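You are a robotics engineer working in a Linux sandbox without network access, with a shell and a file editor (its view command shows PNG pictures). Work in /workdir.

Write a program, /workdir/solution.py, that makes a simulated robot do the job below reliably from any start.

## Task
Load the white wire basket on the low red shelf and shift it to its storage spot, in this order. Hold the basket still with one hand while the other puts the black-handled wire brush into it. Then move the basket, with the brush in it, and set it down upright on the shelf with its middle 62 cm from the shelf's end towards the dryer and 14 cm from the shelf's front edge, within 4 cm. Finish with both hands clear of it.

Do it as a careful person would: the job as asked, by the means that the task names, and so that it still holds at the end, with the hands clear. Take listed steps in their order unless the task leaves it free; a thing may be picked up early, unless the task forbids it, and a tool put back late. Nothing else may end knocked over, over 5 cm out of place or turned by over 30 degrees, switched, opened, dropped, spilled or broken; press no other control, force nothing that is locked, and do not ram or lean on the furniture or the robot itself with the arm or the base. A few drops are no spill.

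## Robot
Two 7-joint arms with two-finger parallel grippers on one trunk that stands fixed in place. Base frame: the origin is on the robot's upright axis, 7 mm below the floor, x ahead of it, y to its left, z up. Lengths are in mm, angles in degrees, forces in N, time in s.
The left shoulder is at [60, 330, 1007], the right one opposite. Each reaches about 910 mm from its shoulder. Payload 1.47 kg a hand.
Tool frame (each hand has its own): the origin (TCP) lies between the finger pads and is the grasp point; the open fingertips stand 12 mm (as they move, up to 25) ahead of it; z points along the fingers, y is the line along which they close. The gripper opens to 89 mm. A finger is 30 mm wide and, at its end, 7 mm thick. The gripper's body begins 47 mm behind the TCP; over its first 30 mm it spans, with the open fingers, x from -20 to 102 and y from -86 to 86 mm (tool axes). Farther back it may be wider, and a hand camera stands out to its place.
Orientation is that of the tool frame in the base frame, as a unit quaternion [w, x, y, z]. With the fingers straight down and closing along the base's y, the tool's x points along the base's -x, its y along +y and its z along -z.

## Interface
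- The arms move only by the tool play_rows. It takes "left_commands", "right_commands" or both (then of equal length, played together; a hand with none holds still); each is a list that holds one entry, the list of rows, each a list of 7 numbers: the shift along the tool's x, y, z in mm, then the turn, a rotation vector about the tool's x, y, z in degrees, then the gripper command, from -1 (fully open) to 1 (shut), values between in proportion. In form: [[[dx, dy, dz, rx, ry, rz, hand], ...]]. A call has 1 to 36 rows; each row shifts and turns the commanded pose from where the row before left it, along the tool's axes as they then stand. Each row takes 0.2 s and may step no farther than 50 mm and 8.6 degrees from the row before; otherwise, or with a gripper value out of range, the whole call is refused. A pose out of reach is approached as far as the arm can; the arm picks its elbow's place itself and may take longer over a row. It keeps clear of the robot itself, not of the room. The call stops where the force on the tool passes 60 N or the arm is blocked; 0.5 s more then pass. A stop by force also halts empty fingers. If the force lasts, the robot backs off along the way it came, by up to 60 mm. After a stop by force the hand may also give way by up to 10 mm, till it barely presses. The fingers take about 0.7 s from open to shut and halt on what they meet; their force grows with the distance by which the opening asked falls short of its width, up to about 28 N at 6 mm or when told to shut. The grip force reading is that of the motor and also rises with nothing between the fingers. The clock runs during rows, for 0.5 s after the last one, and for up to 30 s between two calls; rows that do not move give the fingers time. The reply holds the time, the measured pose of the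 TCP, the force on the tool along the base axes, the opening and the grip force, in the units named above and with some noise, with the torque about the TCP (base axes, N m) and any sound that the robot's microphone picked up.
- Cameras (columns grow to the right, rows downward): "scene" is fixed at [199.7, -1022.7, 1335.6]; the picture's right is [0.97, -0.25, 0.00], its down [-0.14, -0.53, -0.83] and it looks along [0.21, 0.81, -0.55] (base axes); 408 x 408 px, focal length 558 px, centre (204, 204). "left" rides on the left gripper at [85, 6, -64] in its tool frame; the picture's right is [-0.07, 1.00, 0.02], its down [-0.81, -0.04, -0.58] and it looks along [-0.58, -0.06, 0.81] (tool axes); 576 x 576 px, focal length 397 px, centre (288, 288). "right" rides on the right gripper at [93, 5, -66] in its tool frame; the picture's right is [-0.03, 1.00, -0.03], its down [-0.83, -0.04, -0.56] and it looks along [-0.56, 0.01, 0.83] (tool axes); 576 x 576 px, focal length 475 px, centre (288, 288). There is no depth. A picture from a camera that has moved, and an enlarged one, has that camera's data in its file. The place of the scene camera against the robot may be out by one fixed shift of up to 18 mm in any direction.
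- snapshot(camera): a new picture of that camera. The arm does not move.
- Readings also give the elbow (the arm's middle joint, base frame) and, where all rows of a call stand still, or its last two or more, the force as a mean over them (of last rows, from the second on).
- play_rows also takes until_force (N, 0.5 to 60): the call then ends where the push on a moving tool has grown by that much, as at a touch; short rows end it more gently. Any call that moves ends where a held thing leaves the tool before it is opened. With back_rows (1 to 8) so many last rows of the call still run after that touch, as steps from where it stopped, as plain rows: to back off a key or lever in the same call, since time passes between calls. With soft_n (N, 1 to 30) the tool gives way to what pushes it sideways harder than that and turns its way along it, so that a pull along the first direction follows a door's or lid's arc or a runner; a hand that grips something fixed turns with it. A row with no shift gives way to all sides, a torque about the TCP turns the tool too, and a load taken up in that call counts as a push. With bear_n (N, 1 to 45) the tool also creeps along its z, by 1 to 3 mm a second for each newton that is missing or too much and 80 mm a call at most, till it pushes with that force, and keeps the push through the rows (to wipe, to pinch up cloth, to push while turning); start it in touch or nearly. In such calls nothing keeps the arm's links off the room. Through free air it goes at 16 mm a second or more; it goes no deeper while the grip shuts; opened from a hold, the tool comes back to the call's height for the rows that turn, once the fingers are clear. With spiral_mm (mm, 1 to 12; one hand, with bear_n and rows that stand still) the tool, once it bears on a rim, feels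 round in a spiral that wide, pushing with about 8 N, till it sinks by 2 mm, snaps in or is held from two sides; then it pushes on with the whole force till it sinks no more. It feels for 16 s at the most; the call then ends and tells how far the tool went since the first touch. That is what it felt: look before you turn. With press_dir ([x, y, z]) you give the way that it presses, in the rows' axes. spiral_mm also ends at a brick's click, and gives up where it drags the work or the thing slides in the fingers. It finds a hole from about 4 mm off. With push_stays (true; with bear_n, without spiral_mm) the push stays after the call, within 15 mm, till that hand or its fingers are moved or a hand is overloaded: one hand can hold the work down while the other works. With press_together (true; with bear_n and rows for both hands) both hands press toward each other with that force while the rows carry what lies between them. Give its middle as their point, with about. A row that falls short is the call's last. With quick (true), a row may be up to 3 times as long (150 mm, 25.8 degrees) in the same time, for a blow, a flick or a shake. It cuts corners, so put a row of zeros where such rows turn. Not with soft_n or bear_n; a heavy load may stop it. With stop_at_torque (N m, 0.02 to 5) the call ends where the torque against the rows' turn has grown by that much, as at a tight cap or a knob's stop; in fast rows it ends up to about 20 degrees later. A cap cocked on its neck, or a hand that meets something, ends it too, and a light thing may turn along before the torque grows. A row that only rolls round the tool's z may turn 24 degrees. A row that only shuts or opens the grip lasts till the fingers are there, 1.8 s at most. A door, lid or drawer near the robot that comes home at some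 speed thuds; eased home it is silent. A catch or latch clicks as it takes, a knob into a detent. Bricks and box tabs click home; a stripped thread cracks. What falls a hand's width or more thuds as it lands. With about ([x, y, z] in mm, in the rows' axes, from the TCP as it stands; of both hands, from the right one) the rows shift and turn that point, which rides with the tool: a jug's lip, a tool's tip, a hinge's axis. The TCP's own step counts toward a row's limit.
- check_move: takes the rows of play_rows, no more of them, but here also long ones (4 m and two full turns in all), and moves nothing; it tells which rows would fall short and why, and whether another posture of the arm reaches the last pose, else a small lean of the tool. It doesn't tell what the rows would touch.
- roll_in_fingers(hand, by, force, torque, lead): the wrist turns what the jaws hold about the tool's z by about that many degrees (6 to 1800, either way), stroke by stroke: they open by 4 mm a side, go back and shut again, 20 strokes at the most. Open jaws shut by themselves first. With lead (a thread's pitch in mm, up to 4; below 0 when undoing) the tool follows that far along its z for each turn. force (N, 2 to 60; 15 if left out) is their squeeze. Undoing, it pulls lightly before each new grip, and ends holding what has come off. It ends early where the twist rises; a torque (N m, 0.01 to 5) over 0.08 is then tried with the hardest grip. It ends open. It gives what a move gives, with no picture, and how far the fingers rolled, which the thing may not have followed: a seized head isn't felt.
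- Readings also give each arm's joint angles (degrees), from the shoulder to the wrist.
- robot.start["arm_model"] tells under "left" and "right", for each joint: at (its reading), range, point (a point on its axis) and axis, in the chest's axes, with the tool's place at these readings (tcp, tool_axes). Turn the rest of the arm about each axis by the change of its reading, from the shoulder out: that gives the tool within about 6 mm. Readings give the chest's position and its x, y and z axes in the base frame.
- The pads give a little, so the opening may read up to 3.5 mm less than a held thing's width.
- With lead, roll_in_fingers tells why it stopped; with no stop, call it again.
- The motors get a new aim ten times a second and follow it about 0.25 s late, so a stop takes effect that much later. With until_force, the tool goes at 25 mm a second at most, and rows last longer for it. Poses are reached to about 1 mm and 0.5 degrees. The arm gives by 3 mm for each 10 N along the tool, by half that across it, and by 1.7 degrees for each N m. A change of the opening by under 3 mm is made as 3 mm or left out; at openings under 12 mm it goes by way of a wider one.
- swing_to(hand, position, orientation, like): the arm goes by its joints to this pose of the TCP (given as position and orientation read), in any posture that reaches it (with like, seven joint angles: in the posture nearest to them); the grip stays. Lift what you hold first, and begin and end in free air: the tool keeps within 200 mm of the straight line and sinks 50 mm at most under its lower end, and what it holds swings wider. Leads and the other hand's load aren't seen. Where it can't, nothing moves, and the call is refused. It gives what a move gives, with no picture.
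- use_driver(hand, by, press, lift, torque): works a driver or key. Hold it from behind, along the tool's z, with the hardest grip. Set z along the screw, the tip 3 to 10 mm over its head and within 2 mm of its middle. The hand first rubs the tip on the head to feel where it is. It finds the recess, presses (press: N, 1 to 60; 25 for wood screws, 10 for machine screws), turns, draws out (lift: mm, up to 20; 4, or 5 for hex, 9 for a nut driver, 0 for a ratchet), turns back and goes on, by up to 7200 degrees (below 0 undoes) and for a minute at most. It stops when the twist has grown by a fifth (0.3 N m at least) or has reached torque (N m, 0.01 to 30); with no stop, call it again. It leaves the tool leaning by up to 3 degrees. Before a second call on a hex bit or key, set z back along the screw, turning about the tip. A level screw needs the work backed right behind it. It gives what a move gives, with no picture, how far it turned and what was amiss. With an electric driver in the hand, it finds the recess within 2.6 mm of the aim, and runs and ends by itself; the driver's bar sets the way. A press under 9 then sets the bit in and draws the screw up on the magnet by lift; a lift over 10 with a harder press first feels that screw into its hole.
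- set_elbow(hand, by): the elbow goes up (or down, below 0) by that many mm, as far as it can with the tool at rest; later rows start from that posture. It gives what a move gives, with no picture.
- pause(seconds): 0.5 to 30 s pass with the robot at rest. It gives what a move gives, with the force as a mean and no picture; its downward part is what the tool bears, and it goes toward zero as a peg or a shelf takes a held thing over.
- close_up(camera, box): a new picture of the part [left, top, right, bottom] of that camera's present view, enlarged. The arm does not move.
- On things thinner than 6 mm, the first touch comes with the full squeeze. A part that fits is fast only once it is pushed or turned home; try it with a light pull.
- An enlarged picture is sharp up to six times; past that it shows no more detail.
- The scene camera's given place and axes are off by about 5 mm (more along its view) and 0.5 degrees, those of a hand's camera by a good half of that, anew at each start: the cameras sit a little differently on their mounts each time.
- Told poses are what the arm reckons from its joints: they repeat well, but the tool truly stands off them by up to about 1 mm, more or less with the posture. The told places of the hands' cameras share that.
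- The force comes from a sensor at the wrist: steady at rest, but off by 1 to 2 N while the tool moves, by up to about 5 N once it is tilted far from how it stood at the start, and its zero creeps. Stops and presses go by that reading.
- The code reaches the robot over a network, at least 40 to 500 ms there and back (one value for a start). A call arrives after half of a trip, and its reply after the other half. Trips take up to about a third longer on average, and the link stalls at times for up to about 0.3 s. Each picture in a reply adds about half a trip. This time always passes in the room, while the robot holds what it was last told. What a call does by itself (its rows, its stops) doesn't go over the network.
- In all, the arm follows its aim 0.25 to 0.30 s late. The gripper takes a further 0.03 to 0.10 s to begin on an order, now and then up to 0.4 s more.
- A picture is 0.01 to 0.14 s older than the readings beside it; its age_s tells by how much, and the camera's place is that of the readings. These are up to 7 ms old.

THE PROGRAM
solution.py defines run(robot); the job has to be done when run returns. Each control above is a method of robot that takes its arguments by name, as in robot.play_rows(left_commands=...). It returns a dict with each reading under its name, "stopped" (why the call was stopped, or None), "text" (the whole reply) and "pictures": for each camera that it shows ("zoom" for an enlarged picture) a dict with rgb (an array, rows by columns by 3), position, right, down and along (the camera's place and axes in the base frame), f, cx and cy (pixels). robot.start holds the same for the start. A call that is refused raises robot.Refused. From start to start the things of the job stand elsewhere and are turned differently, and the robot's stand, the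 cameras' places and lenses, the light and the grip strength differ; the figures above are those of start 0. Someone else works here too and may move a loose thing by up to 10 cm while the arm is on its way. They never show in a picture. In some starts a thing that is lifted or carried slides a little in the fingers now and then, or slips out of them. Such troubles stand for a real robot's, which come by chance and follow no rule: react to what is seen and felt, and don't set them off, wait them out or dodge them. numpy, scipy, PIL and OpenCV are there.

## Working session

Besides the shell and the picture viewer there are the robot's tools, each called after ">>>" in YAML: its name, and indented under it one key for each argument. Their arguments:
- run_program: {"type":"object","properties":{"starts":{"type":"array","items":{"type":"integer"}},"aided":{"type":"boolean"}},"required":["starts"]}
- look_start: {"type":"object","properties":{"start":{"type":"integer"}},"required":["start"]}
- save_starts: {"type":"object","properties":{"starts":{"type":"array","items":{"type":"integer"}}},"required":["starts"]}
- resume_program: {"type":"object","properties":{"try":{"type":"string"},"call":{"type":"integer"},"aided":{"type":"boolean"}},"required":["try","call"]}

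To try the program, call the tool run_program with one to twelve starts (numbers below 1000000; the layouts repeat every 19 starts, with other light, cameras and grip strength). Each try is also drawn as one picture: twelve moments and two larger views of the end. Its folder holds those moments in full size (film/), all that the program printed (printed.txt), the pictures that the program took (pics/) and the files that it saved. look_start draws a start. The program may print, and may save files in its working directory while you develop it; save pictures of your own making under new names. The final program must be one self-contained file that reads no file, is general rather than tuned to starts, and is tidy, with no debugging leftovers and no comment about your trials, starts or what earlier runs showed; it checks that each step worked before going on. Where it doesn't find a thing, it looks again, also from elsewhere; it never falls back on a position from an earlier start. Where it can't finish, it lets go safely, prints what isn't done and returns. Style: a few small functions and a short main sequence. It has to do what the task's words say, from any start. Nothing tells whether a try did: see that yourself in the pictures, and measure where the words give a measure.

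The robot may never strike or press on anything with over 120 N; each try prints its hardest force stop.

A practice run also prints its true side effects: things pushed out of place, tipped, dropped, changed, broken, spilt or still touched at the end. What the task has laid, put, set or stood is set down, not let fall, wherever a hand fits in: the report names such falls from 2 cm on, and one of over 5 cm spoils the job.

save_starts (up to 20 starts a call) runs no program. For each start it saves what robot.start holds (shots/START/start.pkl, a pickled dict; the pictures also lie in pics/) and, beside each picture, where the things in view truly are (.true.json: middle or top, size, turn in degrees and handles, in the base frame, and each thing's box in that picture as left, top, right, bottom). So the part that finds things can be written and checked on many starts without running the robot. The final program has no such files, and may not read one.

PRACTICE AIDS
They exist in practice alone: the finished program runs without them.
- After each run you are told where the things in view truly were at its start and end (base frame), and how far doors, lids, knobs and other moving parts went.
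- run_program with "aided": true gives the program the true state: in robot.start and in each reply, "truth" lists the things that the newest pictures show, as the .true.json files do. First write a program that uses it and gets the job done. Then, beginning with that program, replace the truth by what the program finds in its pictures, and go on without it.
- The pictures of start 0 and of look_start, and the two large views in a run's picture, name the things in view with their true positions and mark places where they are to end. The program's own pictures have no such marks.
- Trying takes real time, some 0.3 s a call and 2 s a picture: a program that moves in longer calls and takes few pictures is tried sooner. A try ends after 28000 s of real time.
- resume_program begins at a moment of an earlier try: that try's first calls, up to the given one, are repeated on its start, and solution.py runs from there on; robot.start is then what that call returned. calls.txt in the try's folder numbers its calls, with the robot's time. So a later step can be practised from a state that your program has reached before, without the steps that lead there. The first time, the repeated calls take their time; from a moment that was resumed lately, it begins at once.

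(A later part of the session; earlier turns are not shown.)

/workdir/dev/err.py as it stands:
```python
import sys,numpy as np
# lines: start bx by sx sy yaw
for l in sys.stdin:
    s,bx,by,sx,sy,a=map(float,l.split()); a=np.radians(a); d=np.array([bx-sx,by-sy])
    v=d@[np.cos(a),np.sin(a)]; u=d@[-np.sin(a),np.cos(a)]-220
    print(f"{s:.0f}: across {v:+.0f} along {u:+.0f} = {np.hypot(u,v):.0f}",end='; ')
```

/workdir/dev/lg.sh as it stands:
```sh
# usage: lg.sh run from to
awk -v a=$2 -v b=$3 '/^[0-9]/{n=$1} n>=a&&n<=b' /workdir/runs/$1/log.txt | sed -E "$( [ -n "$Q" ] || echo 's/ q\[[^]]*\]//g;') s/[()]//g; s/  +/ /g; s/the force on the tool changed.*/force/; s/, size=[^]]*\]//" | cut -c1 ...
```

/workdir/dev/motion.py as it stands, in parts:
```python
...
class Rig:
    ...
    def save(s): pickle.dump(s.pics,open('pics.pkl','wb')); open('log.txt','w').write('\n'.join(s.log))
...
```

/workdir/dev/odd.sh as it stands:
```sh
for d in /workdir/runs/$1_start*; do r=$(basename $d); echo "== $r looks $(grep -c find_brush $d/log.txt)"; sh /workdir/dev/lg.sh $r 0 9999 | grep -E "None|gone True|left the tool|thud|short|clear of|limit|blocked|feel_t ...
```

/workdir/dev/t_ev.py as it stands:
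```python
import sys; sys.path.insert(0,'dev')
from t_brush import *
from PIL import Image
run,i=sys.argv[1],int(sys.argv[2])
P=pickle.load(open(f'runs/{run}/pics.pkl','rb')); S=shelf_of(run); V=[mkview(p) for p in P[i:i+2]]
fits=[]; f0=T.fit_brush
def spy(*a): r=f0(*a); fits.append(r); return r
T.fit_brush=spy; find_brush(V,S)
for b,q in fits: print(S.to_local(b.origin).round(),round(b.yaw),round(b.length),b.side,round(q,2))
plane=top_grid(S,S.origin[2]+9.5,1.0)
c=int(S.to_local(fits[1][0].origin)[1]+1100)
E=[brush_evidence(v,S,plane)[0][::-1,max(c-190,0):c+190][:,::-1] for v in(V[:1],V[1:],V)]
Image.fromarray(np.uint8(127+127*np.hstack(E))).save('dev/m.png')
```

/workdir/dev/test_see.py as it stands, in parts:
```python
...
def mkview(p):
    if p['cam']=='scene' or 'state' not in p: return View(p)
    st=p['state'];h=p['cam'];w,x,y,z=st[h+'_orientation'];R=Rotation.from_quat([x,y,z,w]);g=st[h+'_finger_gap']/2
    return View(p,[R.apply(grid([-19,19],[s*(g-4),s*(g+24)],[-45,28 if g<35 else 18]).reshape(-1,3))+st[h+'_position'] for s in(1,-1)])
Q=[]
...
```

>>> run_program:
  starts: [109,128,100,102,105,106,111,112,118,120,135,136]

```text
start 109: the program ran to its end; ended at 240 s after 130 calls; force stops 0; side effects: none; picture: runs/039_start109/film.png
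truly, at the start (base frame, mm): wire brush middle [283.0, -515.0, 478.0], turned 106.0 degrees; freezer basket middle [616.0, -209.0, 553.0], turned -37.0 degrees; low red shelf top [227.0, -634.0, 469.0], turned -41.0 degrees; stir stick middle [45.0, -731.0, 605.0], turned -36.0 degrees; wood filler tube middle [211.0, -786.0, 613.0], turned -89.0 degrees; stir stick middle [44.0, -725.0, 595.0], turned -40.0 degrees; stir stick middle [44.0, -719.0, 589.0], turned -44.0 degrees; painters caulk tube middle [152.0, -842.0, 613.0], turned -177.0 degrees; enamel paint can middle [60.0, -707.0, 528.0], turned -121.0 degrees; fire stop tube middle [25.0, -888.0, 613.0], turned -150.0 degrees
truly, at the end (base frame, mm): wire brush middle [351.0, -459.0, 484.0], turned 68.0 degrees; freezer basket middle [371.0, -472.0, 553.0], turned -41.0 degrees; low red shelf top [227.0, -634.0, 469.0], turned -41.0 degrees; wood filler tube middle [211.0, -786.0, 613.0], turned -89.0 degrees; stir stick middle [45.0, -731.0, 605.0], turned -36.0 degrees; stir stick middle [44.0, -725.0, 595.0], turned -40.0 degrees; stir stick middle [44.0, -719.0, 589.0], turned -44.0 degrees; painters caulk tube middle [152.0, -842.0, 613.0], turned -177.0 degrees; enamel paint can middle [60.0, -707.0, 528.0], turned -121.0 degrees; fire stop tube middle [25.0, -888.0, 613.0], turned -150.0 degrees
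Done: the basket stands at its storage spot with the brush in it.

start 128: the program ran to its end; ended at 312 s after 160 calls; force stops 0; side effects: none; picture: runs/039_start128/film.png
truly, at the start (base frame, mm): wire brush middle [283.0, -515.0, 478.0], turned 106.0 degrees; freezer basket middle [616.0, -209.0, 553.0], turned -37.0 degrees; low red shelf top [227.0, -634.0, 469.0], turned -41.0 degrees; stir stick middle [45.0, -731.0, 605.0], turned -36.0 degrees; stir stick middle [44.0, -725.0, 595.0], turned -40.0 degrees; stir stick middle [44.0, -719.0, 589.0], turned -44.0 degrees; painters caulk tube middle [152.0, -842.0, 613.0], turned -177.0 degrees; wood filler tube middle [211.0, -786.0, 613.0], turned -89.0 degrees; fire stop tube middle [25.0, -888.0, 613.0], turned -150.0 degrees; enamel paint can middle [60.0, -707.0, 528.0], turned -121.0 degrees; interior paint can middle [-139.0, -1051.0, 757.0], turned -141.0 degrees
truly, at the end (base frame, mm): wire brush middle [344.0, -469.0, 484.0], turned 68.0 degrees; freezer basket middle [367.0, -479.0, 553.0], turned -41.0 degrees; low red shelf top [227.0, -634.0, 469.0], turned -41.0 degrees
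Done: the basket stands at its storage spot with the brush in it.

start 100: the program ran to its end; ended at 245 s after 130 calls; force stops 0; side effects: none; picture: runs/039_start100/film.png
truly, at the start (base frame, mm): wire brush middle [532.0, -225.0, 474.0], turned -132.0 degrees; freezer basket middle [525.0, 148.0, 550.0], turned -169.0 degrees; low red shelf top [482.0, -425.0, 465.0], turned -7.0 degrees; wood filler tube middle [530.0, -511.0, 610.0], turned -89.0 degrees
truly, at the end (base frame, mm): wire brush middle [519.0, -242.0, 480.0], turned -95.0 degrees; freezer basket middle [511.0, -208.0, 550.0], turned 173.0 degrees; wood filler tube middle [530.0, -511.0, 610.0], turned -89.0 degrees
Done: the basket stands at its storage spot with the brush in it.

start 102: the program ran to its end; ended at 203 s after 109 calls; force stops 0; side effects: none; picture: runs/039_start102/film.png
truly, at the start (base frame, mm): wire brush middle [457.0, -346.0, 469.0], turned -75.0 degrees; freezer basket middle [524.0, 120.0, 545.0], turned -6.0 degrees; low red shelf top [477.0, -398.0, 460.0], turned -6.0 degrees; wood filler tube middle [549.0, -495.0, 613.0], turned -62.0 degrees; stir stick middle [382.0, -581.0, 600.0], turned -1.0 degrees; stir stick middle [375.0, -572.0, 584.0], turned -9.0 degrees; stir stick middle [379.0, -576.0, 591.0], turned -5.0 degrees
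truly, at the end (base frame, mm): wire brush middle [509.0, -211.0, 475.0], turned -75.0 degrees; freezer basket middle [500.0, -186.0, 545.0], turned -6.0 degrees; low red shelf top [477.0, -398.0, 460.0], turned -6.0 degrees; wood filler tube middle [549.0, -495.0, 613.0], turned -62.0 degrees
truly, parts that move: caulking gun trigger turns from 0 (shut) to 20 (open) degrees: -0 at the start, -0 to -0 on the way, -0 at the end
Done: the basket stands at its storage spot with the brush in it.

start 105: the program ran to its end; ended at 224 s after 106 calls; force stops 0; side effects: none; picture: runs/039_start105/film.png
truly, at the start (base frame, mm): wire brush middle [455.0, -332.0, 471.0], turned -89.0 degrees; freezer basket middle [506.0, 118.0, 547.0], turned -6.0 degrees; low red shelf top [464.0, -400.0, 462.0], turned -6.0 degrees; wood filler tube middle [538.0, -496.0, 601.0], turned -67.0 degrees
truly, at the end (base frame, mm): wire brush middle [500.0, -221.0, 477.0], turned -75.0 degrees; freezer basket middle [490.0, -188.0, 547.0], turned -7.0 degrees; low red shelf top [464.0, -400.0, 462.0], turned -6.0 degrees; wood filler tube middle [538.0, -496.0, 601.0], turned -67.0 degrees
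Done: the basket stands at its storage spot with the brush in it.

start 106: the program ran to its end; ended at 249 s after 129 calls; force stops 0; side effects: none; picture: runs/039_start106/film.png
truly, at the start (base frame, mm): wire brush middle [483.0, -321.0, 478.0], turned 78.0 degrees; freezer basket middle [541.0, 109.0, 554.0], turned -11.0 degrees; low red shelf top [521.0, -441.0, 469.0], turned -5.0 degrees; wood filler tube middle [589.0, -512.0, 607.0], turned -73.0 degrees
truly, at the end (base frame, mm): wire brush middle [517.0, -244.0, 484.0], turned 105.0 degrees; freezer basket middle [543.0, -230.0, 554.0], turned -5.0 degrees; low red shelf top [521.0, -441.0, 469.0], turned -5.0 degrees; wood filler tube middle [589.0, -512.0, 607.0], turned -73.0 degrees
truly, parts that move: caulking gun trigger turns from 0 (shut) to 20 (open) degrees: -0 at the start, -0 to -0 on the way, -0 at the end
Done: the basket stands at its storage spot with the brush in it.

start 111: the program ran to its end; ended at 196 s after 107 calls; force stops 0; side effects: none; picture: runs/039_start111/film.png
truly, at the start (base frame, mm): wire brush middle [586.0, -80.0, 489.0], turned -94.0 degrees; freezer basket middle [520.0, 275.0, 564.0], turned 27.0 degrees; low red shelf top [592.0, -258.0, 480.0], turned 6.0 degrees
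truly, at the end (base frame, mm): wire brush middle [573.0, -49.0, 495.0], turned -103.0 degrees; freezer basket middle [577.0, -42.0, 564.0], turned 6.0 degrees; low red shelf top [592.0, -258.0, 480.0], turned 6.0 degrees
Done: the basket stands at its storage spot with the brush in it.

start 112: the program ran to its end; ended at 201 s after 103 calls; force stops 0; side effects: none; picture: runs/039_start112/film.png
truly, at the start (base frame, mm): wire brush middle [511.0, -246.0, 479.0], turned 128.0 degrees; freezer basket middle [553.0, 130.0, 555.0], turned -8.0 degrees; low red shelf top [550.0, -370.0, 470.0], turned -2.0 degrees; wood filler tube middle [546.0, -454.0, 616.0], turned -45.0 degrees
truly, at the end (base frame, mm): wire brush middle [524.0, -181.0, 485.0], turned 109.0 degrees; freezer basket middle [557.0, -160.0, 555.0], turned -2.0 degrees; low red shelf top [550.0, -370.0, 470.0], turned -2.0 degrees; wood filler tube middle [546.0, -454.0, 616.0], turned -45.0 degrees
Done: the basket stands at its storage spot with the brush in it.

start 118: the program ran to its end; ended at 354 s after 171 calls; force stops 0; side effects: none; picture: runs/039_start118/film.png
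truly, at the start (base frame, mm): wire brush middle [561.0, -256.0, 480.0], turned -10.0 degrees; freezer basket middle [477.0, 178.0, 556.0], turned 1.0 degrees; low red shelf top [564.0, -337.0, 471.0], turned 5.0 degrees; wood filler tube middle [599.0, -422.0, 607.0], turned -108.0 degrees
truly, at the end (base frame, mm): wire brush middle [559.0, -104.0, 486.0], turned -85.0 degrees; freezer basket middle [548.0, -120.0, 556.0], turned 5.0 degrees; wood filler tube middle [599.0, -422.0, 607.0], turned -108.0 degrees
truly, parts that move: caulking gun trigger turns from 0 (shut) to 20 (open) degrees: -0 at the start, -0 to -0 on the way, -0 at the end
Done: the basket stands at its storage spot with the brush in it.

start 120: the program ran to its end; ended at 320 s after 165 calls; force stops 0; side effects: none; picture: runs/039_start120/film.png
truly, at the start (base frame, mm): wire brush middle [655.0, -206.0, 480.0], turned 52.0 degrees; freezer basket middle [612.0, 215.0, 555.0], turned 175.0 degrees; low red shelf top [595.0, -305.0, 471.0], turned 0.0 degrees; wood filler tube middle [652.0, -398.0, 614.0], turned -105.0 degrees
truly, at the end (base frame, mm): wire brush middle [585.0, -93.0, 486.0], turned 111.0 degrees; freezer basket middle [596.0, -89.0, 555.0], turned -179.0 degrees; low red shelf top [595.0, -305.0, 471.0], turned 0.0 degrees; wood filler tube middle [652.0, -398.0, 614.0], turned -105.0 degrees
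truly, parts that move: caulking gun trigger turns from 0 (shut) to 20 (open) degrees: -0 at the start, -0 to -0 on the way, -0 at the end
Done: the basket stands at its storage spot with the brush in it.

start 135: the program ran to its end; ended at 244 s after 133 calls; force stops 0; side effects: none; picture: runs/039_start135/film.png
truly, at the start (base frame, mm): wire brush middle [528.0, -324.0, 473.0], turned 134.0 degrees; freezer basket middle [526.0, 39.0, 549.0], turned 166.0 degrees; low red shelf top [563.0, -360.0, 464.0], turned 3.0 degrees; wood filler tube middle [631.0, -451.0, 608.0], turned -51.0 degrees; stir stick middle [500.0, -556.0, 599.0], turned 8.0 degrees; stir stick middle [495.0, -552.0, 589.0], turned 4.0 degrees; stir stick middle [491.0, -548.0, 583.0], turned 0.0 degrees; painters caulk tube middle [644.0, -572.0, 608.0], turned -70.0 degrees; enamel paint can middle [494.0, -528.0, 522.0], turned -77.0 degrees
truly, at the end (base frame, mm): wire brush middle [528.0, -153.0, 479.0], turned 113.0 degrees; freezer basket middle [557.0, -146.0, 549.0], turned -178.0 degrees; low red shelf top [563.0, -360.0, 464.0], turned 3.0 degrees; wood filler tube middle [631.0, -451.0, 608.0], turned -51.0 degrees
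Done: the basket stands at its storage spot with the brush in it.

start 136: the program ran to its end; ended at 262 s after 129 calls; force stops 0; side effects: none; picture: runs/039_start136/film.png
truly, at the start (base frame, mm): wire brush middle [530.0, -63.0, 480.0], turned -1.0 degrees; freezer basket middle [523.0, 271.0, 556.0], turned 180.0 degrees; low red shelf top [611.0, -270.0, 471.0], turned 4.0 degrees
truly, at the end (base frame, mm): wire brush middle [584.0, -51.0, 486.0], turned 94.0 degrees; freezer basket middle [601.0, -50.0, 556.0], turned -177.0 degrees; low red shelf top [611.0, -270.0, 471.0], turned 4.0 degrees; wood filler tube middle [706.0, -357.0, 625.0], turned -121.0 degrees
truly, parts that move: caulking gun trigger turns from 0 (shut) to 20 (open) degrees: -0 at the start, -0 to -0 on the way, -0 at the end
Done: the basket stands at its storage spot with the brush in it.
```

```bash
cd /workdir && cp solution.py dev/solution_039.py; sh dev/odd.sh 039 | cut -c1-170 | head -70; python3 dev/err.py <<'EOF'
109 371 -472 227 -634 -41
128 367 -479 227 -634 -41
100 511 -208 482 -425 -7
102 500 -186 477 -398 -6
105 490 -188 464 -400 -6
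106 543 -230 521 -441 -5
111 577 -42 592 -258 6
112 557 -160 550 -370 -2
118 548 -120 564 -337 5
120 596 -89 595 -305 0
135 557 -146 563 -360 3
136 601 -50 611 -270 4
EOF
echo; for d in runs/039_start*; do echo $(basename $d) $(grep fit_brush $d/log.txt | sed -E 's/.*\(([-0-9]+), \(([0-9.]+)\)\)/\2/' | paste -d, - - - ); done
```

```text
== 039_start100 looks 4
== 039_start102 looks 3
== 039_start105 looks 3
== 039_start106 looks 4
== 039_start109 looks 4
124 t236.5 rise_to<travel |r 247 -611 831 a -41 0 25 g 50.1 right  row 1: joint 1, 5 at its end 1 is at the shoulder; short by 16.0 mm and 0.0 degre
127 t239.0 rise_to<travel |r 248 -612 832 a -41 0 25 g 50.1 right  row 1: joint 1, 5 at its end 1 is at the shoulder; short by 16.0 mm and 1.0 degr
== 039_start111 looks 3
== 039_start112 looks 3
== 039_start118 looks 5
85 t182.6 lay_brush |r 477 152 669 a -69 0 -15 g 17.6 right  row 4: joint 1 at its end 1 is at the shoulder; short by 21.0 mm and 0.0 degree
88 t186.1 lay_brush |r 477 152 663 a -69 0 -15 g 17.6 right  row 1: joint 1 at its end 1 is at the shoulder; short by 14.0 mm and 0.0 degre
89 t187.6 touch_down<let_go |l 477 363 624 a 1 -1 15 g 14.4 STOP row 3 left hand: force
90 t195.6 touch_down<let_go |r 480 144 603 a -70 -0 -15 g 17.6
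93 t198.8 touch_down<let_go |r 480 145 603 a -70 0 -15 g 17.6 right  row 1: joint 1, 2 at its end 1 is at the shoulder; short by 8.0 mm and 1.0 de
94 t200.2 jaws<let_go |l 476 362 624 a 1 -0 15 g 50.0 |r 480 145 603 a -70 0 -15 F 0.2 -0.2 0.1 g 49.6 thud
== 039_start120 looks 5
38 t74.8 travel<lay_brush |r 550 -159 520 a 91 -8 30 g 0.0 STOP row 7 right hand: the held thing left the tool; t
== 039_start128 looks 5
116 t240.1 carry_basket<shift_basket |l 672 -125 657 a -38 -0 35 g 0.0 |r 446 -414 658 a -37 1 25 F -0.2 0.5 -2.8 g 14.1 STOP row 10 left hand: the held thing left the to
== 039_start135 looks 4
== 039_start136 looks 4
109: across +2 along -3 = 4; 128: across +4 along -11 = 12; 100: across +2 along -1 = 3; 102: across +1 along -7 = 7; 105: across +4 along -6 = 7; 106: across +4 along -8 = 9; 111: across +8 along -4 = 8; 112: across -0 along -10 = 10; 118: across +3 along -2 = 4; 120: across +1 along -4 = 4; 135: across +5 along -6 = 8; 136: across +5 along +0 = 5; 
039_start100 1.51,1.53,1.80 1.56,1.58,1.86 1.39,1.23,1.50 1.50,1.32,1.68
039_start102 1.50,1.62,1.85 1.35,1.23,1.53 1.47,1.35,1.66
039_start105 1.60,1.60,1.89 1.45,1.34,1.60 1.52,1.42,1.67
039_start106 1.44,1.54,1.77 1.48,1.47,1.78 1.26,1.11,1.37 1.27,1.20,1.42
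039_start109 1.51,1.55,1.82 1.54,1.57,1.89 1.44,1.36,1.65 1.29,1.23,1.48
039_start111 1.53,1.37,1.70 1.51,1.45,1.68 1.39,1.31,1.59
039_start112 1.30,1.27,1.43 1.35,1.21,1.45 1.31,1.16,1.40
039_start118 1.54,1.47,1.75 1.44,1.40,1.65 1.41,1.28,1.54 1.47,1.28,1.50 1.46,1.24,1.51
039_start120 1.47,1.50,1.85 1.40,1.49,1.77 1.52,1.46,1.71 1.47,1.40,1.75 1.43,1.34,1.63
039_start128 1.48,1.52,1.80 1.43,1.43,1.75 1.41,1.21,1.54 1.38,1.18,1.51 1.43,1.36,1.64
039_start135 1.55,1.65,1.92 1.54,1.63,1.93 1.49,1.36,1.63 1.57,1.48,1.74
039_start136 1.53,1.40,1.76 1.54,1.56,1.84 1.55,1.32,1.69 1.57,1.48,1.81
```

```bash
cd /workdir && Q=1 sh dev/lg.sh 039_start118 20 104 | grep "|r" | sed -E 's/\|l[^|]*\|r/|r/; s/ F [-0-9. ]+ g/ g/' | cut -c1-130; python3 -c "
import pickle;s=pickle.load(open('shots/0/start.pkl','rb'));print(s['arm_model']['right']['range'],s['arm_model']['left']['range'])"
```

```text
20 t43.3 unwind<load_basket |r 547 -190 950 a 5 -0 18 g 88.8 q[-1 -3 18 129 -5 36 16]
23 t50.4 jaws<take_brush |r 547 -190 950 a 5 0 18 g 46.1 q[-1 -3 18 129 -5 36 16]
24 t52.5 travel<take_brush |r 543 -268 830 a -10 -0 15 g 46.1 q[-5 9 12 136 -17 22 32]
25 t53.6 raise_elbows<travel |r 543 -268 830 a -10 -0 15 g 46.1 q[-5 9 12 136 -17 22 32]
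26 t55.8 take_brush<advance_brush |r 545 -267 674 a -10 0 15 g 46.1 q[11 36 -8 131 -36 -2 51]
27 t61.6 feel_to<take_brush |r 543 -269 550 a -10 0 15 g 46.1 q[19 60 -15 120 -30 -15 53]
29 t64.4 feel_to<take_brush |r 544 -268 509 a -10 -0 15 g 46.1 q[19 68 -15 114 -28 -16 52]
30 t66.8 touch_down<take_brush |r 544 -268 497 a -10 -0 15 g 46.1 q[19 70 -15 112 -27 -16 52] STOP row 8 right hand: force
31 t67.9 lift<take_brush |r 545 -268 499 a -10 -0 15 g 46.1 q[19 70 -15 112 -27 -16 52]
32 t69.2 jaws<take_brush |r 544 -268 499 a -10 -0 15 g 18.1 q[19 70 -15 112 -27 -16 52]
33 t70.5 rise_to<travel |r 544 -268 514 a -10 -0 15 g 18.1 q[19 67 -15 114 -27 -16 52]
34 t72.5 travel<lay_brush |r 497 -212 514 a -55 0 15 g 18.1 q[40 66 -16 118 6 -3 83]
35 t75.3 touch_down<lay_brush |r 498 -212 499 a -55 0 15 g 18.1 q[40 68 -16 115 6 -3 83] STOP row 10 right hand: force
36 t76.6 jaws<lay_brush |r 498 -211 499 a -55 0 15 g 37.9 q[40 68 -16 115 6 -3 83]
37 t80.2 rise_to<lay_brush |r 496 -210 830 a -55 0 15 g 37.9 q[66 10 -46 135 -13 34 86]
38 t81.7 jaws<let_go |r 496 -210 830 a -55 0 15 g 50.0 q[66 10 -46 135 -13 34 86]
41 t87.7 rise_to<travel |r 496 -210 949 a -55 0 15 g 50.0 q[68 -7 -45 127 -24 57 91]
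42 t90.1 travel<stand_back |r 547 -189 950 a 4 -0 18 g 50.0 q[70 -5 -52 129 -13 37 22]
43 t91.2 raise_elbows<travel |r 546 -190 950 a 4 -0 18 g 50.0 q[70 -5 -52 129 -13 37 22]
46 t100.8 travel<stand_back |r 573 -498 948 a 5 -0 18 g 50.0 q[85 -17 -102 121 -15 40 -15]
47 t102.0 raise_elbows<travel |r 573 -498 948 a 5 -0 18 g 50.0 q[90 -12 -108 121 -6 39 -20]
48 t104.0 raise_elbows<travel |r 573 -498 949 a 5 -0 18 g 50.0 q[153 -4 -173 121 11 39 -33]
49 t105.1 raise_elbows<travel |r 573 -498 949 a 5 -0 18 g 50.0 q[153 -4 -173 121 11 39 -33]
61 t131.3 jaws<take_brush |r 573 -498 949 a 5 -0 18 g 46.1 q[153 -4 -173 121 11 39 -33]
62 t135.4 travel<take_brush |r 500 -218 830 a -55 -0 -15 g 46.1 q[147 -17 -137 125 2 49 63]
63 t136.9 raise_elbows<travel |r 499 -219 830 a -55 0 -15 g 46.1 q[171 -14 -162 125 12 50 56]
64 t138.0 raise_elbows<travel |r 499 -219 830 a -55 -0 -15 g 46.1 q[171 -14 -162 125 12 50 56]
65 t140.4 take_brush<take_firmly |r 500 -217 675 a -55 0 -15 g 46.1 q[158 -41 -150 124 -13 28 70]
66 t146.1 feel_to<take_brush |r 498 -218 550 a -55 -0 -15 g 46.1 q[155 -65 -152 112 -41 23 86]
68 t148.9 feel_to<take_brush |r 499 -217 510 a -55 0 -15 g 46.1 q[155 -73 -152 106 -48 23 89]
69 t151.2 touch_down<take_brush |r 499 -218 498 a -55 0 -15 g 46.3 q[156 -75 -153 104 -48 22 89] STOP row 8 right hand: force
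70 t152.2 lift<take_brush |r 500 -218 500 a -55 0 -15 g 46.1 q[155 -74 -152 104 -48 22 89]
71 t153.7 jaws<take_brush |r 500 -218 500 a -55 0 -15 g 17.6 q[155 -74 -152 104 -48 22 89]
83 t177.6 rise_to<travel |r 500 -218 738 a -55 0 -15 g 17.6 q[134 -42 -126 125 -32 41 85]
84 t181.0 travel<lay_brush |r 476 154 737 a -69 -0 -15 g 17.6 q[175 -88 -99 86 -80 69 149]
85 t182.6 lay_brush<put_in |r 477 152 669 a -69 0 -15 g 17.6 q[175 -108 -88 83 -100 77 147] right hand out of reach, approached as
87 t184.9 raise_elbows<lay_brush |r 478 152 670 a -69 0 -15 g 17.6 q[175 -105 -92 83 -96 74 147]
88 t186.1 lay_brush<put_in |r 477 152 663 a -69 0 -15 g 17.6 q[176 -106 -91 83 -98 74 147] right hand out of reach, approached as 
90 t195.6 touch_down<let_go |r 480 144 603 a -70 -0 -15 g 17.6 q[176 -116 -89 79 -107 74 144]
92 t197.8 raise_elbows<touch_down |r 480 144 603 a -70 0 -15 g 17.6 q[176 -116 -89 79 -107 74 144]
93 t198.8 touch_down<let_go |r 480 145 603 a -70 0 -15 g 17.6 q[176 -116 -89 79 -107 74 144] right hand out of reach, approached a
94 t200.2 jaws<let_go |r 480 145 603 a -70 0 -15 g 49.6 q[175 -116 -89 80 -107 74 144] thud
95 t203.0 rise_to<stand_back |r 479 145 830 a -70 0 -15 g 49.6 q[173 -90 -84 88 -83 83 151]
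96 t204.8 rise_to<travel |r 480 144 950 a -70 0 -15 g 49.6 q[176 -75 -81 81 -69 88 149]
97 t209.2 travel<stand_back |r 548 -188 948 a 5 -0 18 g 49.6 q[123 -81 -69 122 -87 94 62]
98 t211.3 raise_elbows<travel |r 548 -189 949 a 5 -0 18 g 49.6 q[98 -13 -78 128 -27 40 32]
99 t212.6 raise_elbows<travel |r 548 -188 948 a 5 -0 18 g 49.6 q[87 -7 -69 129 -17 37 25]
100 t213.7 raise_elbows<travel |r 548 -189 949 a 5 0 18 g 49.6 q[87 -7 -69 129 -17 37 25]
[[-175.0, 175.0], [-116.0, 118.0], [-175.0, 175.0], [-3.0, 181.0], [-175.0, 175.0], [-95.0, 178.0], [-175.0, 175.0]] [[-175.0, 175.0], [-116.0, 118.0], [-175.0, 175.0], [-3.0, 181.0], [-175.0, 175.0], [-95.0, 178.0], [-175.0, 175.0]]
```

```bash
cd /workdir && Q=1 sh dev/lg.sh 039_start109 96 130 | grep "|r" | sed -E 's/\|l[^|]*\|r/|r/; s/ F [-0-9. ]+ g/ g/' | cut -c1-130;  Q=1 sh dev/lg.sh 039_start128 112 122 | cut -c1-250
```

```text
107 t203.8 jaws<take_end |r 320 -519 943 a -41 0 18 g 50.1 q[-24 -44 -12 163 -15 44 18]
108 t207.0 travel<take_end |r 509 -355 823 a -37 -0 25 g 50.1 q[-30 4 27 145 -57 19 86]
109 t207.9 raise_elbows<travel |r 509 -355 823 a -37 -0 25 g 50.1 q[-30 4 27 144 -57 19 86]
110 t209.3 take_end<shift_basket |r 510 -355 690 a -37 0 25 g 50.1 q[-23 31 18 133 -105 21 129]
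112 t211.1 take_end<shift_basket |r 504 -355 670 a -37 0 25 g 50.1 q[-23 34 18 132 -110 22 134]
113 t213.6 feel_to<take_end |r 504 -355 621 a -37 -0 25 g 50.1 q[-22 44 18 127 -118 26 141]
115 t214.9 jaws<take_end |r 504 -354 621 a -37 1 25 g 14.8 q[-23 44 18 127 -121 26 143]
116 t216.9 lift<carry_basket |r 505 -353 651 a -37 1 25 g 14.8 q[-23 38 18 130 -115 24 139]
117 t223.4 carry_basket<shift_basket |r 248 -608 655 a -41 -0 25 g 14.3 q[-110 38 36 145 -164 18 122]
118 t227.2 touch_down<shift_basket |r 248 -608 628 a -41 -0 25 g 14.3 q[-111 45 35 143 -164 22 117] STOP row 16 left hand: force
119 t228.4 jaws<stand_back |r 248 -608 629 a -41 -0 25 g 50.1 q[-111 45 35 143 -164 22 117]
120 t230.8 rise_to<stand_back |r 247 -608 823 a -41 -0 25 g 50.1 q[-177 8 110 146 -165 -14 140]
124 t236.5 rise_to<travel |r 247 -611 831 a -41 0 25 g 50.1 q[-176 9 112 145 -172 -16 148] right hand out of reach, approached as 
126 t238.2 raise_elbows<rise_to |r 247 -611 831 a -41 0 25 g 50.1 q[-176 9 112 145 -172 -16 148]
127 t239.0 rise_to<travel |r 248 -612 832 a -41 0 25 g 50.1 q[-176 9 112 144 -173 -16 149] right hand out of reach, approached as 
128 t239.9 raise_elbows<travel |r 248 -612 832 a -41 0 25 g 50.1 q[-176 9 112 144 -173 -16 149]
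112 t233.6 feel_to<take_end |r 506 -353 628 a -36 0 25 F -0.3 0.2 0.2 g 49.8 q[-20 42 15 127 -118 23 142]
113 snap right #22 look<take_end
 fit_basket Basket[ 617.5, -204.6, 474.1], yaw=-36.62, 0.71
114 t235.2 jaws<take_end |r 506 -353 629 a -36 1 25 F -1.1 -2.7 0.0 g 14.4 q[-20 42 15 127 -119 23 142]
115 t237.0 lift<carry_basket |l 730 -56 658 a -37 -1 35 F 2.0 0.7 -3.0 g 14.4 q[22 75 10 67 -11 5 -4] |r 506 -354 658 a -36 1 25 F -1.4 -1.5 -4.2 g 14.4 q[-20 36 15 130 -114 21 138]
116 t240.1 carry_basket<shift_basket |l 672 -125 657 a -38 -0 35 F -0.4 -1.5 0.5 g 0.0 q[34 72 3 72 -9 2 5] |r 446 -414 658 a -37 1 25 F -0.2 0.5 -2.8 g 14.1 q[-30 32 15 138 -132 20 149] STOP row 10 left hand: the held t
117 t241.7 touch_down<shift_basket |l 672 -125 654 a -38 0 35 F 0.2 -0.8 1.4 g 0.0 q[34 73 3 71 -9 2 5] |r 446 -413 653 a -37 1 25 F 0.4 1.1 -3.7 g 14.1 q[-31 33 15 138 -134 21 150] STOP row 5 left hand: force
118 t243.0 jaws<stand_back |l 671 -126 654 a -38 -0 35 F -0.9 -2.8 1.0 g 50.2 q[34 73 3 71 -9 2 4] |r 446 -414 654 a -37 0 25 F -0.2 -0.1 -0.1 g 50.5 q[-30 33 15 138 -132 21 149]
119 t245.4 rise_to<stand_back |l 672 -125 834 a -38 -0 35 F 0.7 -0.7 0.8 g 50.2 q[32 48 6 84 -8 14 4] |r 446 -413 834 a -38 0 25 F -0.4 -0.1 0.2 g 50.5 q[-23 -8 8 158 -52 10 72]
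120 t247.9 rise_to<travel |r 446 -413 953 a -37 0 25 F -0.3 0.2 0.0 g 50.5 q[-7 -28 -1 154 -22 34 46]
121 t249.9 travel<stand_back |r 321 -518 953 a -41 0 18 F -0.1 -0.1 -0.1 g 50.5 q[-16 -46 -19 161 -23 48 24]
122 t251.0 raise_elbows<travel |r 321 -518 953 a -41 -0 18 F -0.1 0.2 -0.1 g 50.5 q[-22 -45 -12 161 -16 46 18]
```

```bash
cd /workdir && cat > dev/qstat.py <<'EOF'
import glob,re,sys,numpy as np
np.set_printoptions(linewidth=200)
for pat in sys.argv[1:]:
  for f in sorted(glob.glob(f'runs/{pat}_start*/log.txt')):
    L=[l for l in open(f)]; o=[]
    for i,l in enumerate(L):
        if 'raise_elbows<travel' in l and not('raise_elbows' in L[min(i+1,len(L)-1)]):
            m=re.search(r'\|(\w) \S+ \S+ (\S+) .*q\[([^]]*)\]',l); q=list(map(int,m[3].split()))
            if abs(q[2])>50 or abs(q[4])>80: o.append(f"{l.split()[0]}{m[1]}{'L' if int(m[2])>900 else 't'}{q[0]},{q[1]},{q[2]}/{q[4]}")
        if 'unwind' in l and '|' in l:
            m=re.search(r'\|(\w) \S+ \S+ (\S+) .*q\[([^]]*)\]',l); q=list(map(int,m[3].split())); o.append(f"U{l.split()[0]}{m[1]}{q[0]},{q[1]},{q[2]}/{q[4]}")
    print(f.split('/')[1][9:],' '.join(o)[:330])
EOF
python3 dev/qstat.py 038 039; cat dev/t_swing.py; sed -n 1,30p dev/fk.py
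```

```text
101 14lL-56,0,68/-13 20lL-46,8,66/-29 38lL-55,-1,68/-11 42rL60,38,-62/-143 U45r87,35,-86/-137 U46r-2,-11,25/-11 48lL-55,-4,62/0 126lL102,5,-90/-1
103 16rL-40,-7,64/-4 42rL-31,-5,56/-10 50rt-42,13,52/31
104 
107 18rL-160,18,170/-19 U21r-160,18,170/-19 U22r-10,-19,20/0
108 14lL-39,8,65/-30 21lL-42,7,66/-27 39lL-38,8,64/-30
109 
110 95lL-130,12,148/-27 U98l-130,12,148/-27 U99l-2,-12,20/-7 102lt-28,14,30/89 125lL26,11,-4/168
113 15lL-38,-6,61/-11 49rL72,-11,-96/1 66rt160,-15,-160/6 129lL91,-6,-67/-30
114 
115 14lL-50,-1,76/-17 48rL20,-12,-52/5 75lt22,20,-9/104 130lL6,25,35/144
116 14lL-39,-10,59/-3 158lL-43,-12,63/1 189lL81,-10,-60/-36 192rL-37,-8,52/2
117 14lL-126,5,136/-20 U20l-126,5,136/-20 U21l-14,-4,24/-10
100 17rL-146,18,154/-20 U20r-146,18,154/-20 U21r1,-16,7/-4 128rL69,20,-74/-156
102 15lL-71,-1,96/-8 26lt-118,-31,175/38 50lt-146,-12,151/19 72lL-66,-11,90/9 78lt-133,-14,138/28 102lL-63,-3,88/-6
105 15lL-28,-7,54/-2 18rL-140,21,153/-25 U21r-140,21,153/-25 U22r2,-19,10/-4
106 127rL-46,-13,51/13
109 128rt-176,9,112/-173
111 18rL-25,8,51/-18 105rL57,44,-60/-140
112 17rL-57,-10,69/8 101rL-50,-9,62/6
118 16rL-116,4,134/-11 U19r-116,4,134/-12 U20r-1,-3,18/-5 22lL-25,-1,54/-14 43rL70,-5,-52/-13 49rL153,-4,-173/11 64rt171,-14,-162/12 100rL87,-7,-69/-17 134rL79,-5,-61/-15 166lL85,-17,-63/-34
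120 14lL-87,-12,97/13 18rL-131,-7,150/-3 U21r-131,-7,150/-3 U22r21,6,-1/-8 26lL-147,-5,166/-8 42lL-148,-2,160/-6 45rL-34,12,56/-23 U48l-148,-2,160/-6 U49l-164,-2,176/-6 51lL-162,-2,176/-7 73lL-162,-2,174/-6 U76l-162,-2,174/-6 U77l-160,-2,172/-6 79lL-160,-1,169/-5 95lt-134,-40,174/17 129lL-97,-5,108/2 U132l-97,-5,108/2 U133l15,2,-2/-
128 158rL-76,-18,33/-166
135 16lL-43,-8,64/-1 19rL-119,4,134/-12 U22r-119,4,134/-12 U23r-3,-3,17/-5 26lL-20,11,54/-28 128lL131,9,-110/2 131rL-48,-6,62/3
136 17rL-111,-15,131/8 U20r-111,-15,131/8 U21r23,10,-1/-9 124lL66,-1,-56/-8
import glob,re,sys
exec(''.join(open(f'dev/{p}.py').read() for p in('p0_head','p1_see','p2_move','layouts')))
def fk(m,q):
    P=np.r_[m['point'],[m['tcp']]].astype(float); A=np.array(m['axis'],float); R=Rotation.from_matrix(np.array(m['tool_axes']).T)
    for i in range(7):
        r=Rotation.from_rotvec(A[i]*np.radians(q[i]-m['at'][i])); P[i+1:]=r.apply(P[i+1:]-P[i])+P[i]; R=r*R
        if i<6: A[i+1:]=r.apply(A[i+1:])
    return P[-1]+[0,0,1007],R
if __name__=='__main__':
  out=[]
  for d in sorted(glob.glob('runs/02[2678]_start*')):
    s=int(d.split('start')[1])%19; rig,sc,_=layout(s); last={}
    for l in open(d+'/log.txt'):
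        for h,q in re.findall(r'\|([lr]) [^|\n]*?q\[([^]]*)\]',l): last[h]=np.array(q.split(),float)
        if 'snap right' in l and 'look_around' in l:
            for h in SIDE:
                q=last[h[0]]; m=rig.robot.start['arm_model'][h]
                if np.abs(q[[2,4]]).max()<60: continue
                p,R0=fk(m,q)
                def res(x): a,b=fk(m,x); return np.r_[a-p,(b*R0.inv()).as_rotvec(degrees=True)*3,x[2]*.01,x[4]*.01]
                x=optimize.least_squares(res,[0,-5,0,135,0,27,0.1]).x
                F=[fk(m,k) for k in np.linspace(q,x,21)]; B=np.array([sc.shelf.to_local(a+b.apply(HAND_BALLS[:,:3])) for a,b in F])
                out.append((round((282-B[...,0]-HAND_BALLS[:,3]).min()),round(max(np.linalg.norm(a-p) for a,b in F)),round(min(a[2]-p[2] for a,b in F)),d[5:],h[0],q,x))
  out.sort(key=lambda o:-o[1]); print(len(out),min(o[0] for o in out))
  for o in out[:14]+out[20::15]: print(*o)
import pickle,numpy as np
from scipy.spatial.transform import Rotation as R
def fk(s,h,q):
    m=pickle.load(open(f'/workdir/shots/{s}/start.pkl','rb'))['arm_model'][h]
    P=np.r_[m['point'],[m['tcp']]].astype(float); A=np.array(m['axis'],float)
    for i in range(7):
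        r=R.from_rotvec(A[i]*np.radians(q[i]-m['at'][i])); P[i+1:]=r.apply(P[i+1:]-P[i])+P[i]
        if i<6: A[i+1:]=r.apply(A[i+1:])
    return (P+[0,0,1007]).round().astype(int)
```

```bash
cd /workdir && Q=1 sh dev/lg.sh 039_start120 40 52 | grep "|l" | sed -E 's/ F [-0-9. ]+ g/ g/' | cut -c1-140; sed -n 46,51p runs/039_start120/calls.txt | cut -c1-250; cat > solution.py <<'EOF'
import numpy as np
def run(robot):
    r=robot.pause(seconds=0.5); h='left'
    print(r[h+'_joint angles'])
    for like in([0,-10,0,138,0,28,0],[15,0,0,125,0,38,15],[0,5,15,125,0,38,15]):
        try:
            r=robot.swing_to(hand=h,position=list(r[h+'_position']),orientation=list(r[h+'_orientation']),like=like)
            print(like,r['time'],r[h+'_joint angles'],[l[:200] for l in r['text'].split('\n') if not l.startswith(('left_','right_','chest','time'))])
        except robot.Refused as e: print('refused',e)
EOF
```

```text
41 t80.7 travel<stand_back |l 582 225 952 a 1 -0 18 g 50.0 q[-148 -2 160 123 -6 38 17]
42 t81.7 raise_elbows<travel |l 582 225 953 a 1 -0 18 g 50.0 q[-148 -2 160 123 -6 38 18]
48 t92.7 unwind<load_basket |l 582 225 953 a 1 -0 18 g 50.0 q[-148 -2 160 123 -6 38 18]
49 t96.8 unwind<load_basket |l 582 225 953 a 1 -0 18 g 50.0 q[-164 -2 176 123 -6 38 18]
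50 t100.7 travel<stand_back |l 582 208 952 a 1 -0 18 g 50.0 q[-162 -2 176 122 -7 38 20]
51 t101.7 raise_elbows<travel |l 582 208 952 a 1 -0 18 g 50.0 q[-162 -2 176 122 -7 38 20]
46 88.2 s snapshot
47 88.4 s snapshot
48 92.7 s play_rows
49 96.8 s swing_to
50 100.7 s play_rows
51 101.7 s set_elbow
```

>>> resume_program:
  try: "039_start120"
  call: 48

```text
start 120: the program ran to its end; ended at 106 s after 4 calls; force stops 0; side effects: none; picture: runs/040_start120/film.png
truly, at the start (base frame, mm): wire brush middle [655.0, -206.0, 480.0], turned 52.0 degrees; freezer basket middle [612.0, 215.0, 555.0], turned 175.0 degrees; low red shelf top [595.0, -305.0, 471.0], turned 0.0 degrees; wood filler tube middle [652.0, -398.0, 614.0], turned -105.0 degrees
truly, at the end (base frame, mm): wire brush middle [565.0, -170.0, 480.0], turned 73.0 degrees; freezer basket middle [612.0, 215.0, 555.0], turned 175.0 degrees; low red shelf top [595.0, -305.0, 471.0], turned 0.0 degrees; wood filler tube middle [652.0, -398.0, 614.0], turned -105.0 degrees
truly, parts that move: caulking gun trigger turns from 0 (shut) to 20 (open) degrees: -0 at the start, -0 to -0 on the way, -0 at the end
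[-147.8, -1.9, 160.2, 123.3, -5.6, 37.7, 17.5]
[0, -10, 0, 138, 0, 28, 0] 97.9 [-146.2, -1.7, 158.5, 123.5, -5.0, 37.4, 17.1] []
[15, 0, 0, 125, 0, 38, 15] 102.0 [-144.7, -1.7, 156.9, 123.6, -5.0, 37.4, 17.2] []
[0, 5, 15, 125, 0, 38, 15] 105.7 [-164.1, -1.5, 176.4, 123.5, -6.0, 37.5, 17.8] []
```

```bash
cd /workdir && cat > solution.py <<'EOF'
import numpy as np
def run(robot):
    r=robot.pause(seconds=0.5); h='left'
    q0=np.array(r[h+'_joint angles']); p0=np.array(r[h+'_position']); o0=list(r[h+'_orientation'])
    def sw(d,like):
        try:
            r=robot.swing_to(hand=h,position=(p0+d).tolist(),orientation=o0,like=[float(v) for v in like])
            print(d,np.round(like),r['time'],r[h+'_joint angles'])
        except robot.Refused as e: print('refused',e)
    flip=q0*[1,-1,1,1,1,1,1]+[180,0,-180,0,0,0,0]
    sw([0,0,0],flip); sw([0,0,0],q0)
    sw([0,0,0],q0+[q0[2],0,-q0[2],0,0,0,0]); sw([0,0,0],q0)
    sw([0,0,0],q0+[80,0,-80,0,0,0,0]); sw([0,0,0],q0)
    E=[0,-10,0,138,0,28,0]
    sw([-80,0,0],E); sw([0,0,0],q0)
    sw([0,0,-60],E); sw([0,0,0],q0)
    sw([0,0,60],E)
EOF
```

```text
(no output)
```

>>> resume_program:
  try: "039_start120"
  call: 48

```text
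start 120: the program ran to its end; ended at 128 s after 12 calls; force stops 0; side effects: none; picture: runs/041_start120/film.png
truly, at the start (base frame, mm): wire brush middle [655.0, -206.0, 480.0], turned 52.0 degrees; freezer basket middle [612.0, 215.0, 555.0], turned 175.0 degrees; low red shelf top [595.0, -305.0, 471.0], turned 0.0 degrees; wood filler tube middle [652.0, -398.0, 614.0], turned -105.0 degrees
truly, at the end (base frame, mm): wire brush middle [565.0, -170.0, 480.0], turned 73.0 degrees; freezer basket middle [612.0, 215.0, 555.0], turned 175.0 degrees; low red shelf top [595.0, -305.0, 471.0], turned 0.0 degrees; wood filler tube middle [652.0, -398.0, 614.0], turned -105.0 degrees
[0, 0, 0] [ 32.   2. -20. 123.  -6.  38.  18.] 98.2 [-146.1, -1.7, 158.4, 123.5, -5.4, 37.3, 17.4]
[0, 0, 0] [-148.   -2.  160.  123.   -6.   38.   18.] 99.2 [-146.1, -1.7, 158.4, 123.5, -5.4, 37.3, 17.4]
[0, 0, 0] [ 12.  -2.   0. 123.  -6.  38.  18.] 103.2 [-164.1, -1.6, 176.5, 123.5, -6.0, 37.5, 17.5]
[0, 0, 0] [-148.   -2.  160.  123.   -6.   38.   18.] 104.5 [-164.0, -1.6, 176.4, 123.5, -6.1, 37.5, 17.5]
[0, 0, 0] [-68.  -2.  80. 123.  -6.  38.  18.] 107.5 [-58.9, 5.4, 72.5, 123.1, -14.9, 38.5, 24.0]
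[0, 0, 0] [-148.   -2.  160.  123.   -6.   38.   18.] 109.9 [-129.4, -2.1, 141.7, 123.4, -4.4, 37.6, 16.6]
[-80, 0, 0] [  0 -10   0 138   0  28   0] 113.2 [-4.1, -13.7, 18.7, 139.2, -1.0, 36.3, 16.6]
[0, 0, 0] [-148.   -2.  160.  123.   -6.   38.   18.] 116.7 [-135.1, -1.9, 147.4, 123.4, -4.9, 37.4, 16.6]
[0, 0, -60] [  0 -10   0 138   0  28   0] 120.7 [18.4, 7.0, -6.3, 127.7, -6.3, 28.0, 18.6]
[0, 0, 0] [-148.   -2.  160.  123.   -6.   38.   18.] 124.6 [-128.3, -2.1, 140.5, 123.4, -4.2, 37.6, 16.6]
[0, 0, 60] [  0 -10   0 138   0  28   0] 128.2 [-3.2, -1.9, 15.7, 117.2, -4.9, 47.2, 16.5]
```

```bash
cd /workdir && sed -i 's/s\*(g+24)/s*(g+22)/' dev/test_see.py && grep -n "snap\|find_shelf" runs/039_start112/log.txt | head -13 | tail -5; python3 dev/t_ev.py 039_start112 8 && python3 - <<'EOF'
import pickle,numpy as np
from PIL import Image
P=pickle.load(open('/workdir/runs/039_start112/pics.pkl','rb'))
im=np.hstack([P[8]['rgb'],P[9]['rgb']])[:400]
e=np.array(Image.open('/workdir/dev/m.png').convert('RGB'))[:340]
Image.fromarray(np.vstack([im[:,:e.shape[1]],e])).save('/workdir/dev/m.png')
EOF
```

```text
13:12 snap right #7 look<survey
14:    find_shelf Shelf(([436.1, 457.7, 478.5]), yaw=(-1.5), depth=(276.0))
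18:    find_shelf Shelf(([431.3, 464.9, 464.1]), yaw=(-1.5), depth=(284.0))
25:18 snap left #8 look<look_around
26:19 snap right #9 look<look_around
[  96. -713.   10.] 141 187 -1 1.31
[  99. -706.   10.] -46 189 0 1.27
[ 103. -704.   10.] 131 185 1 1.44
```

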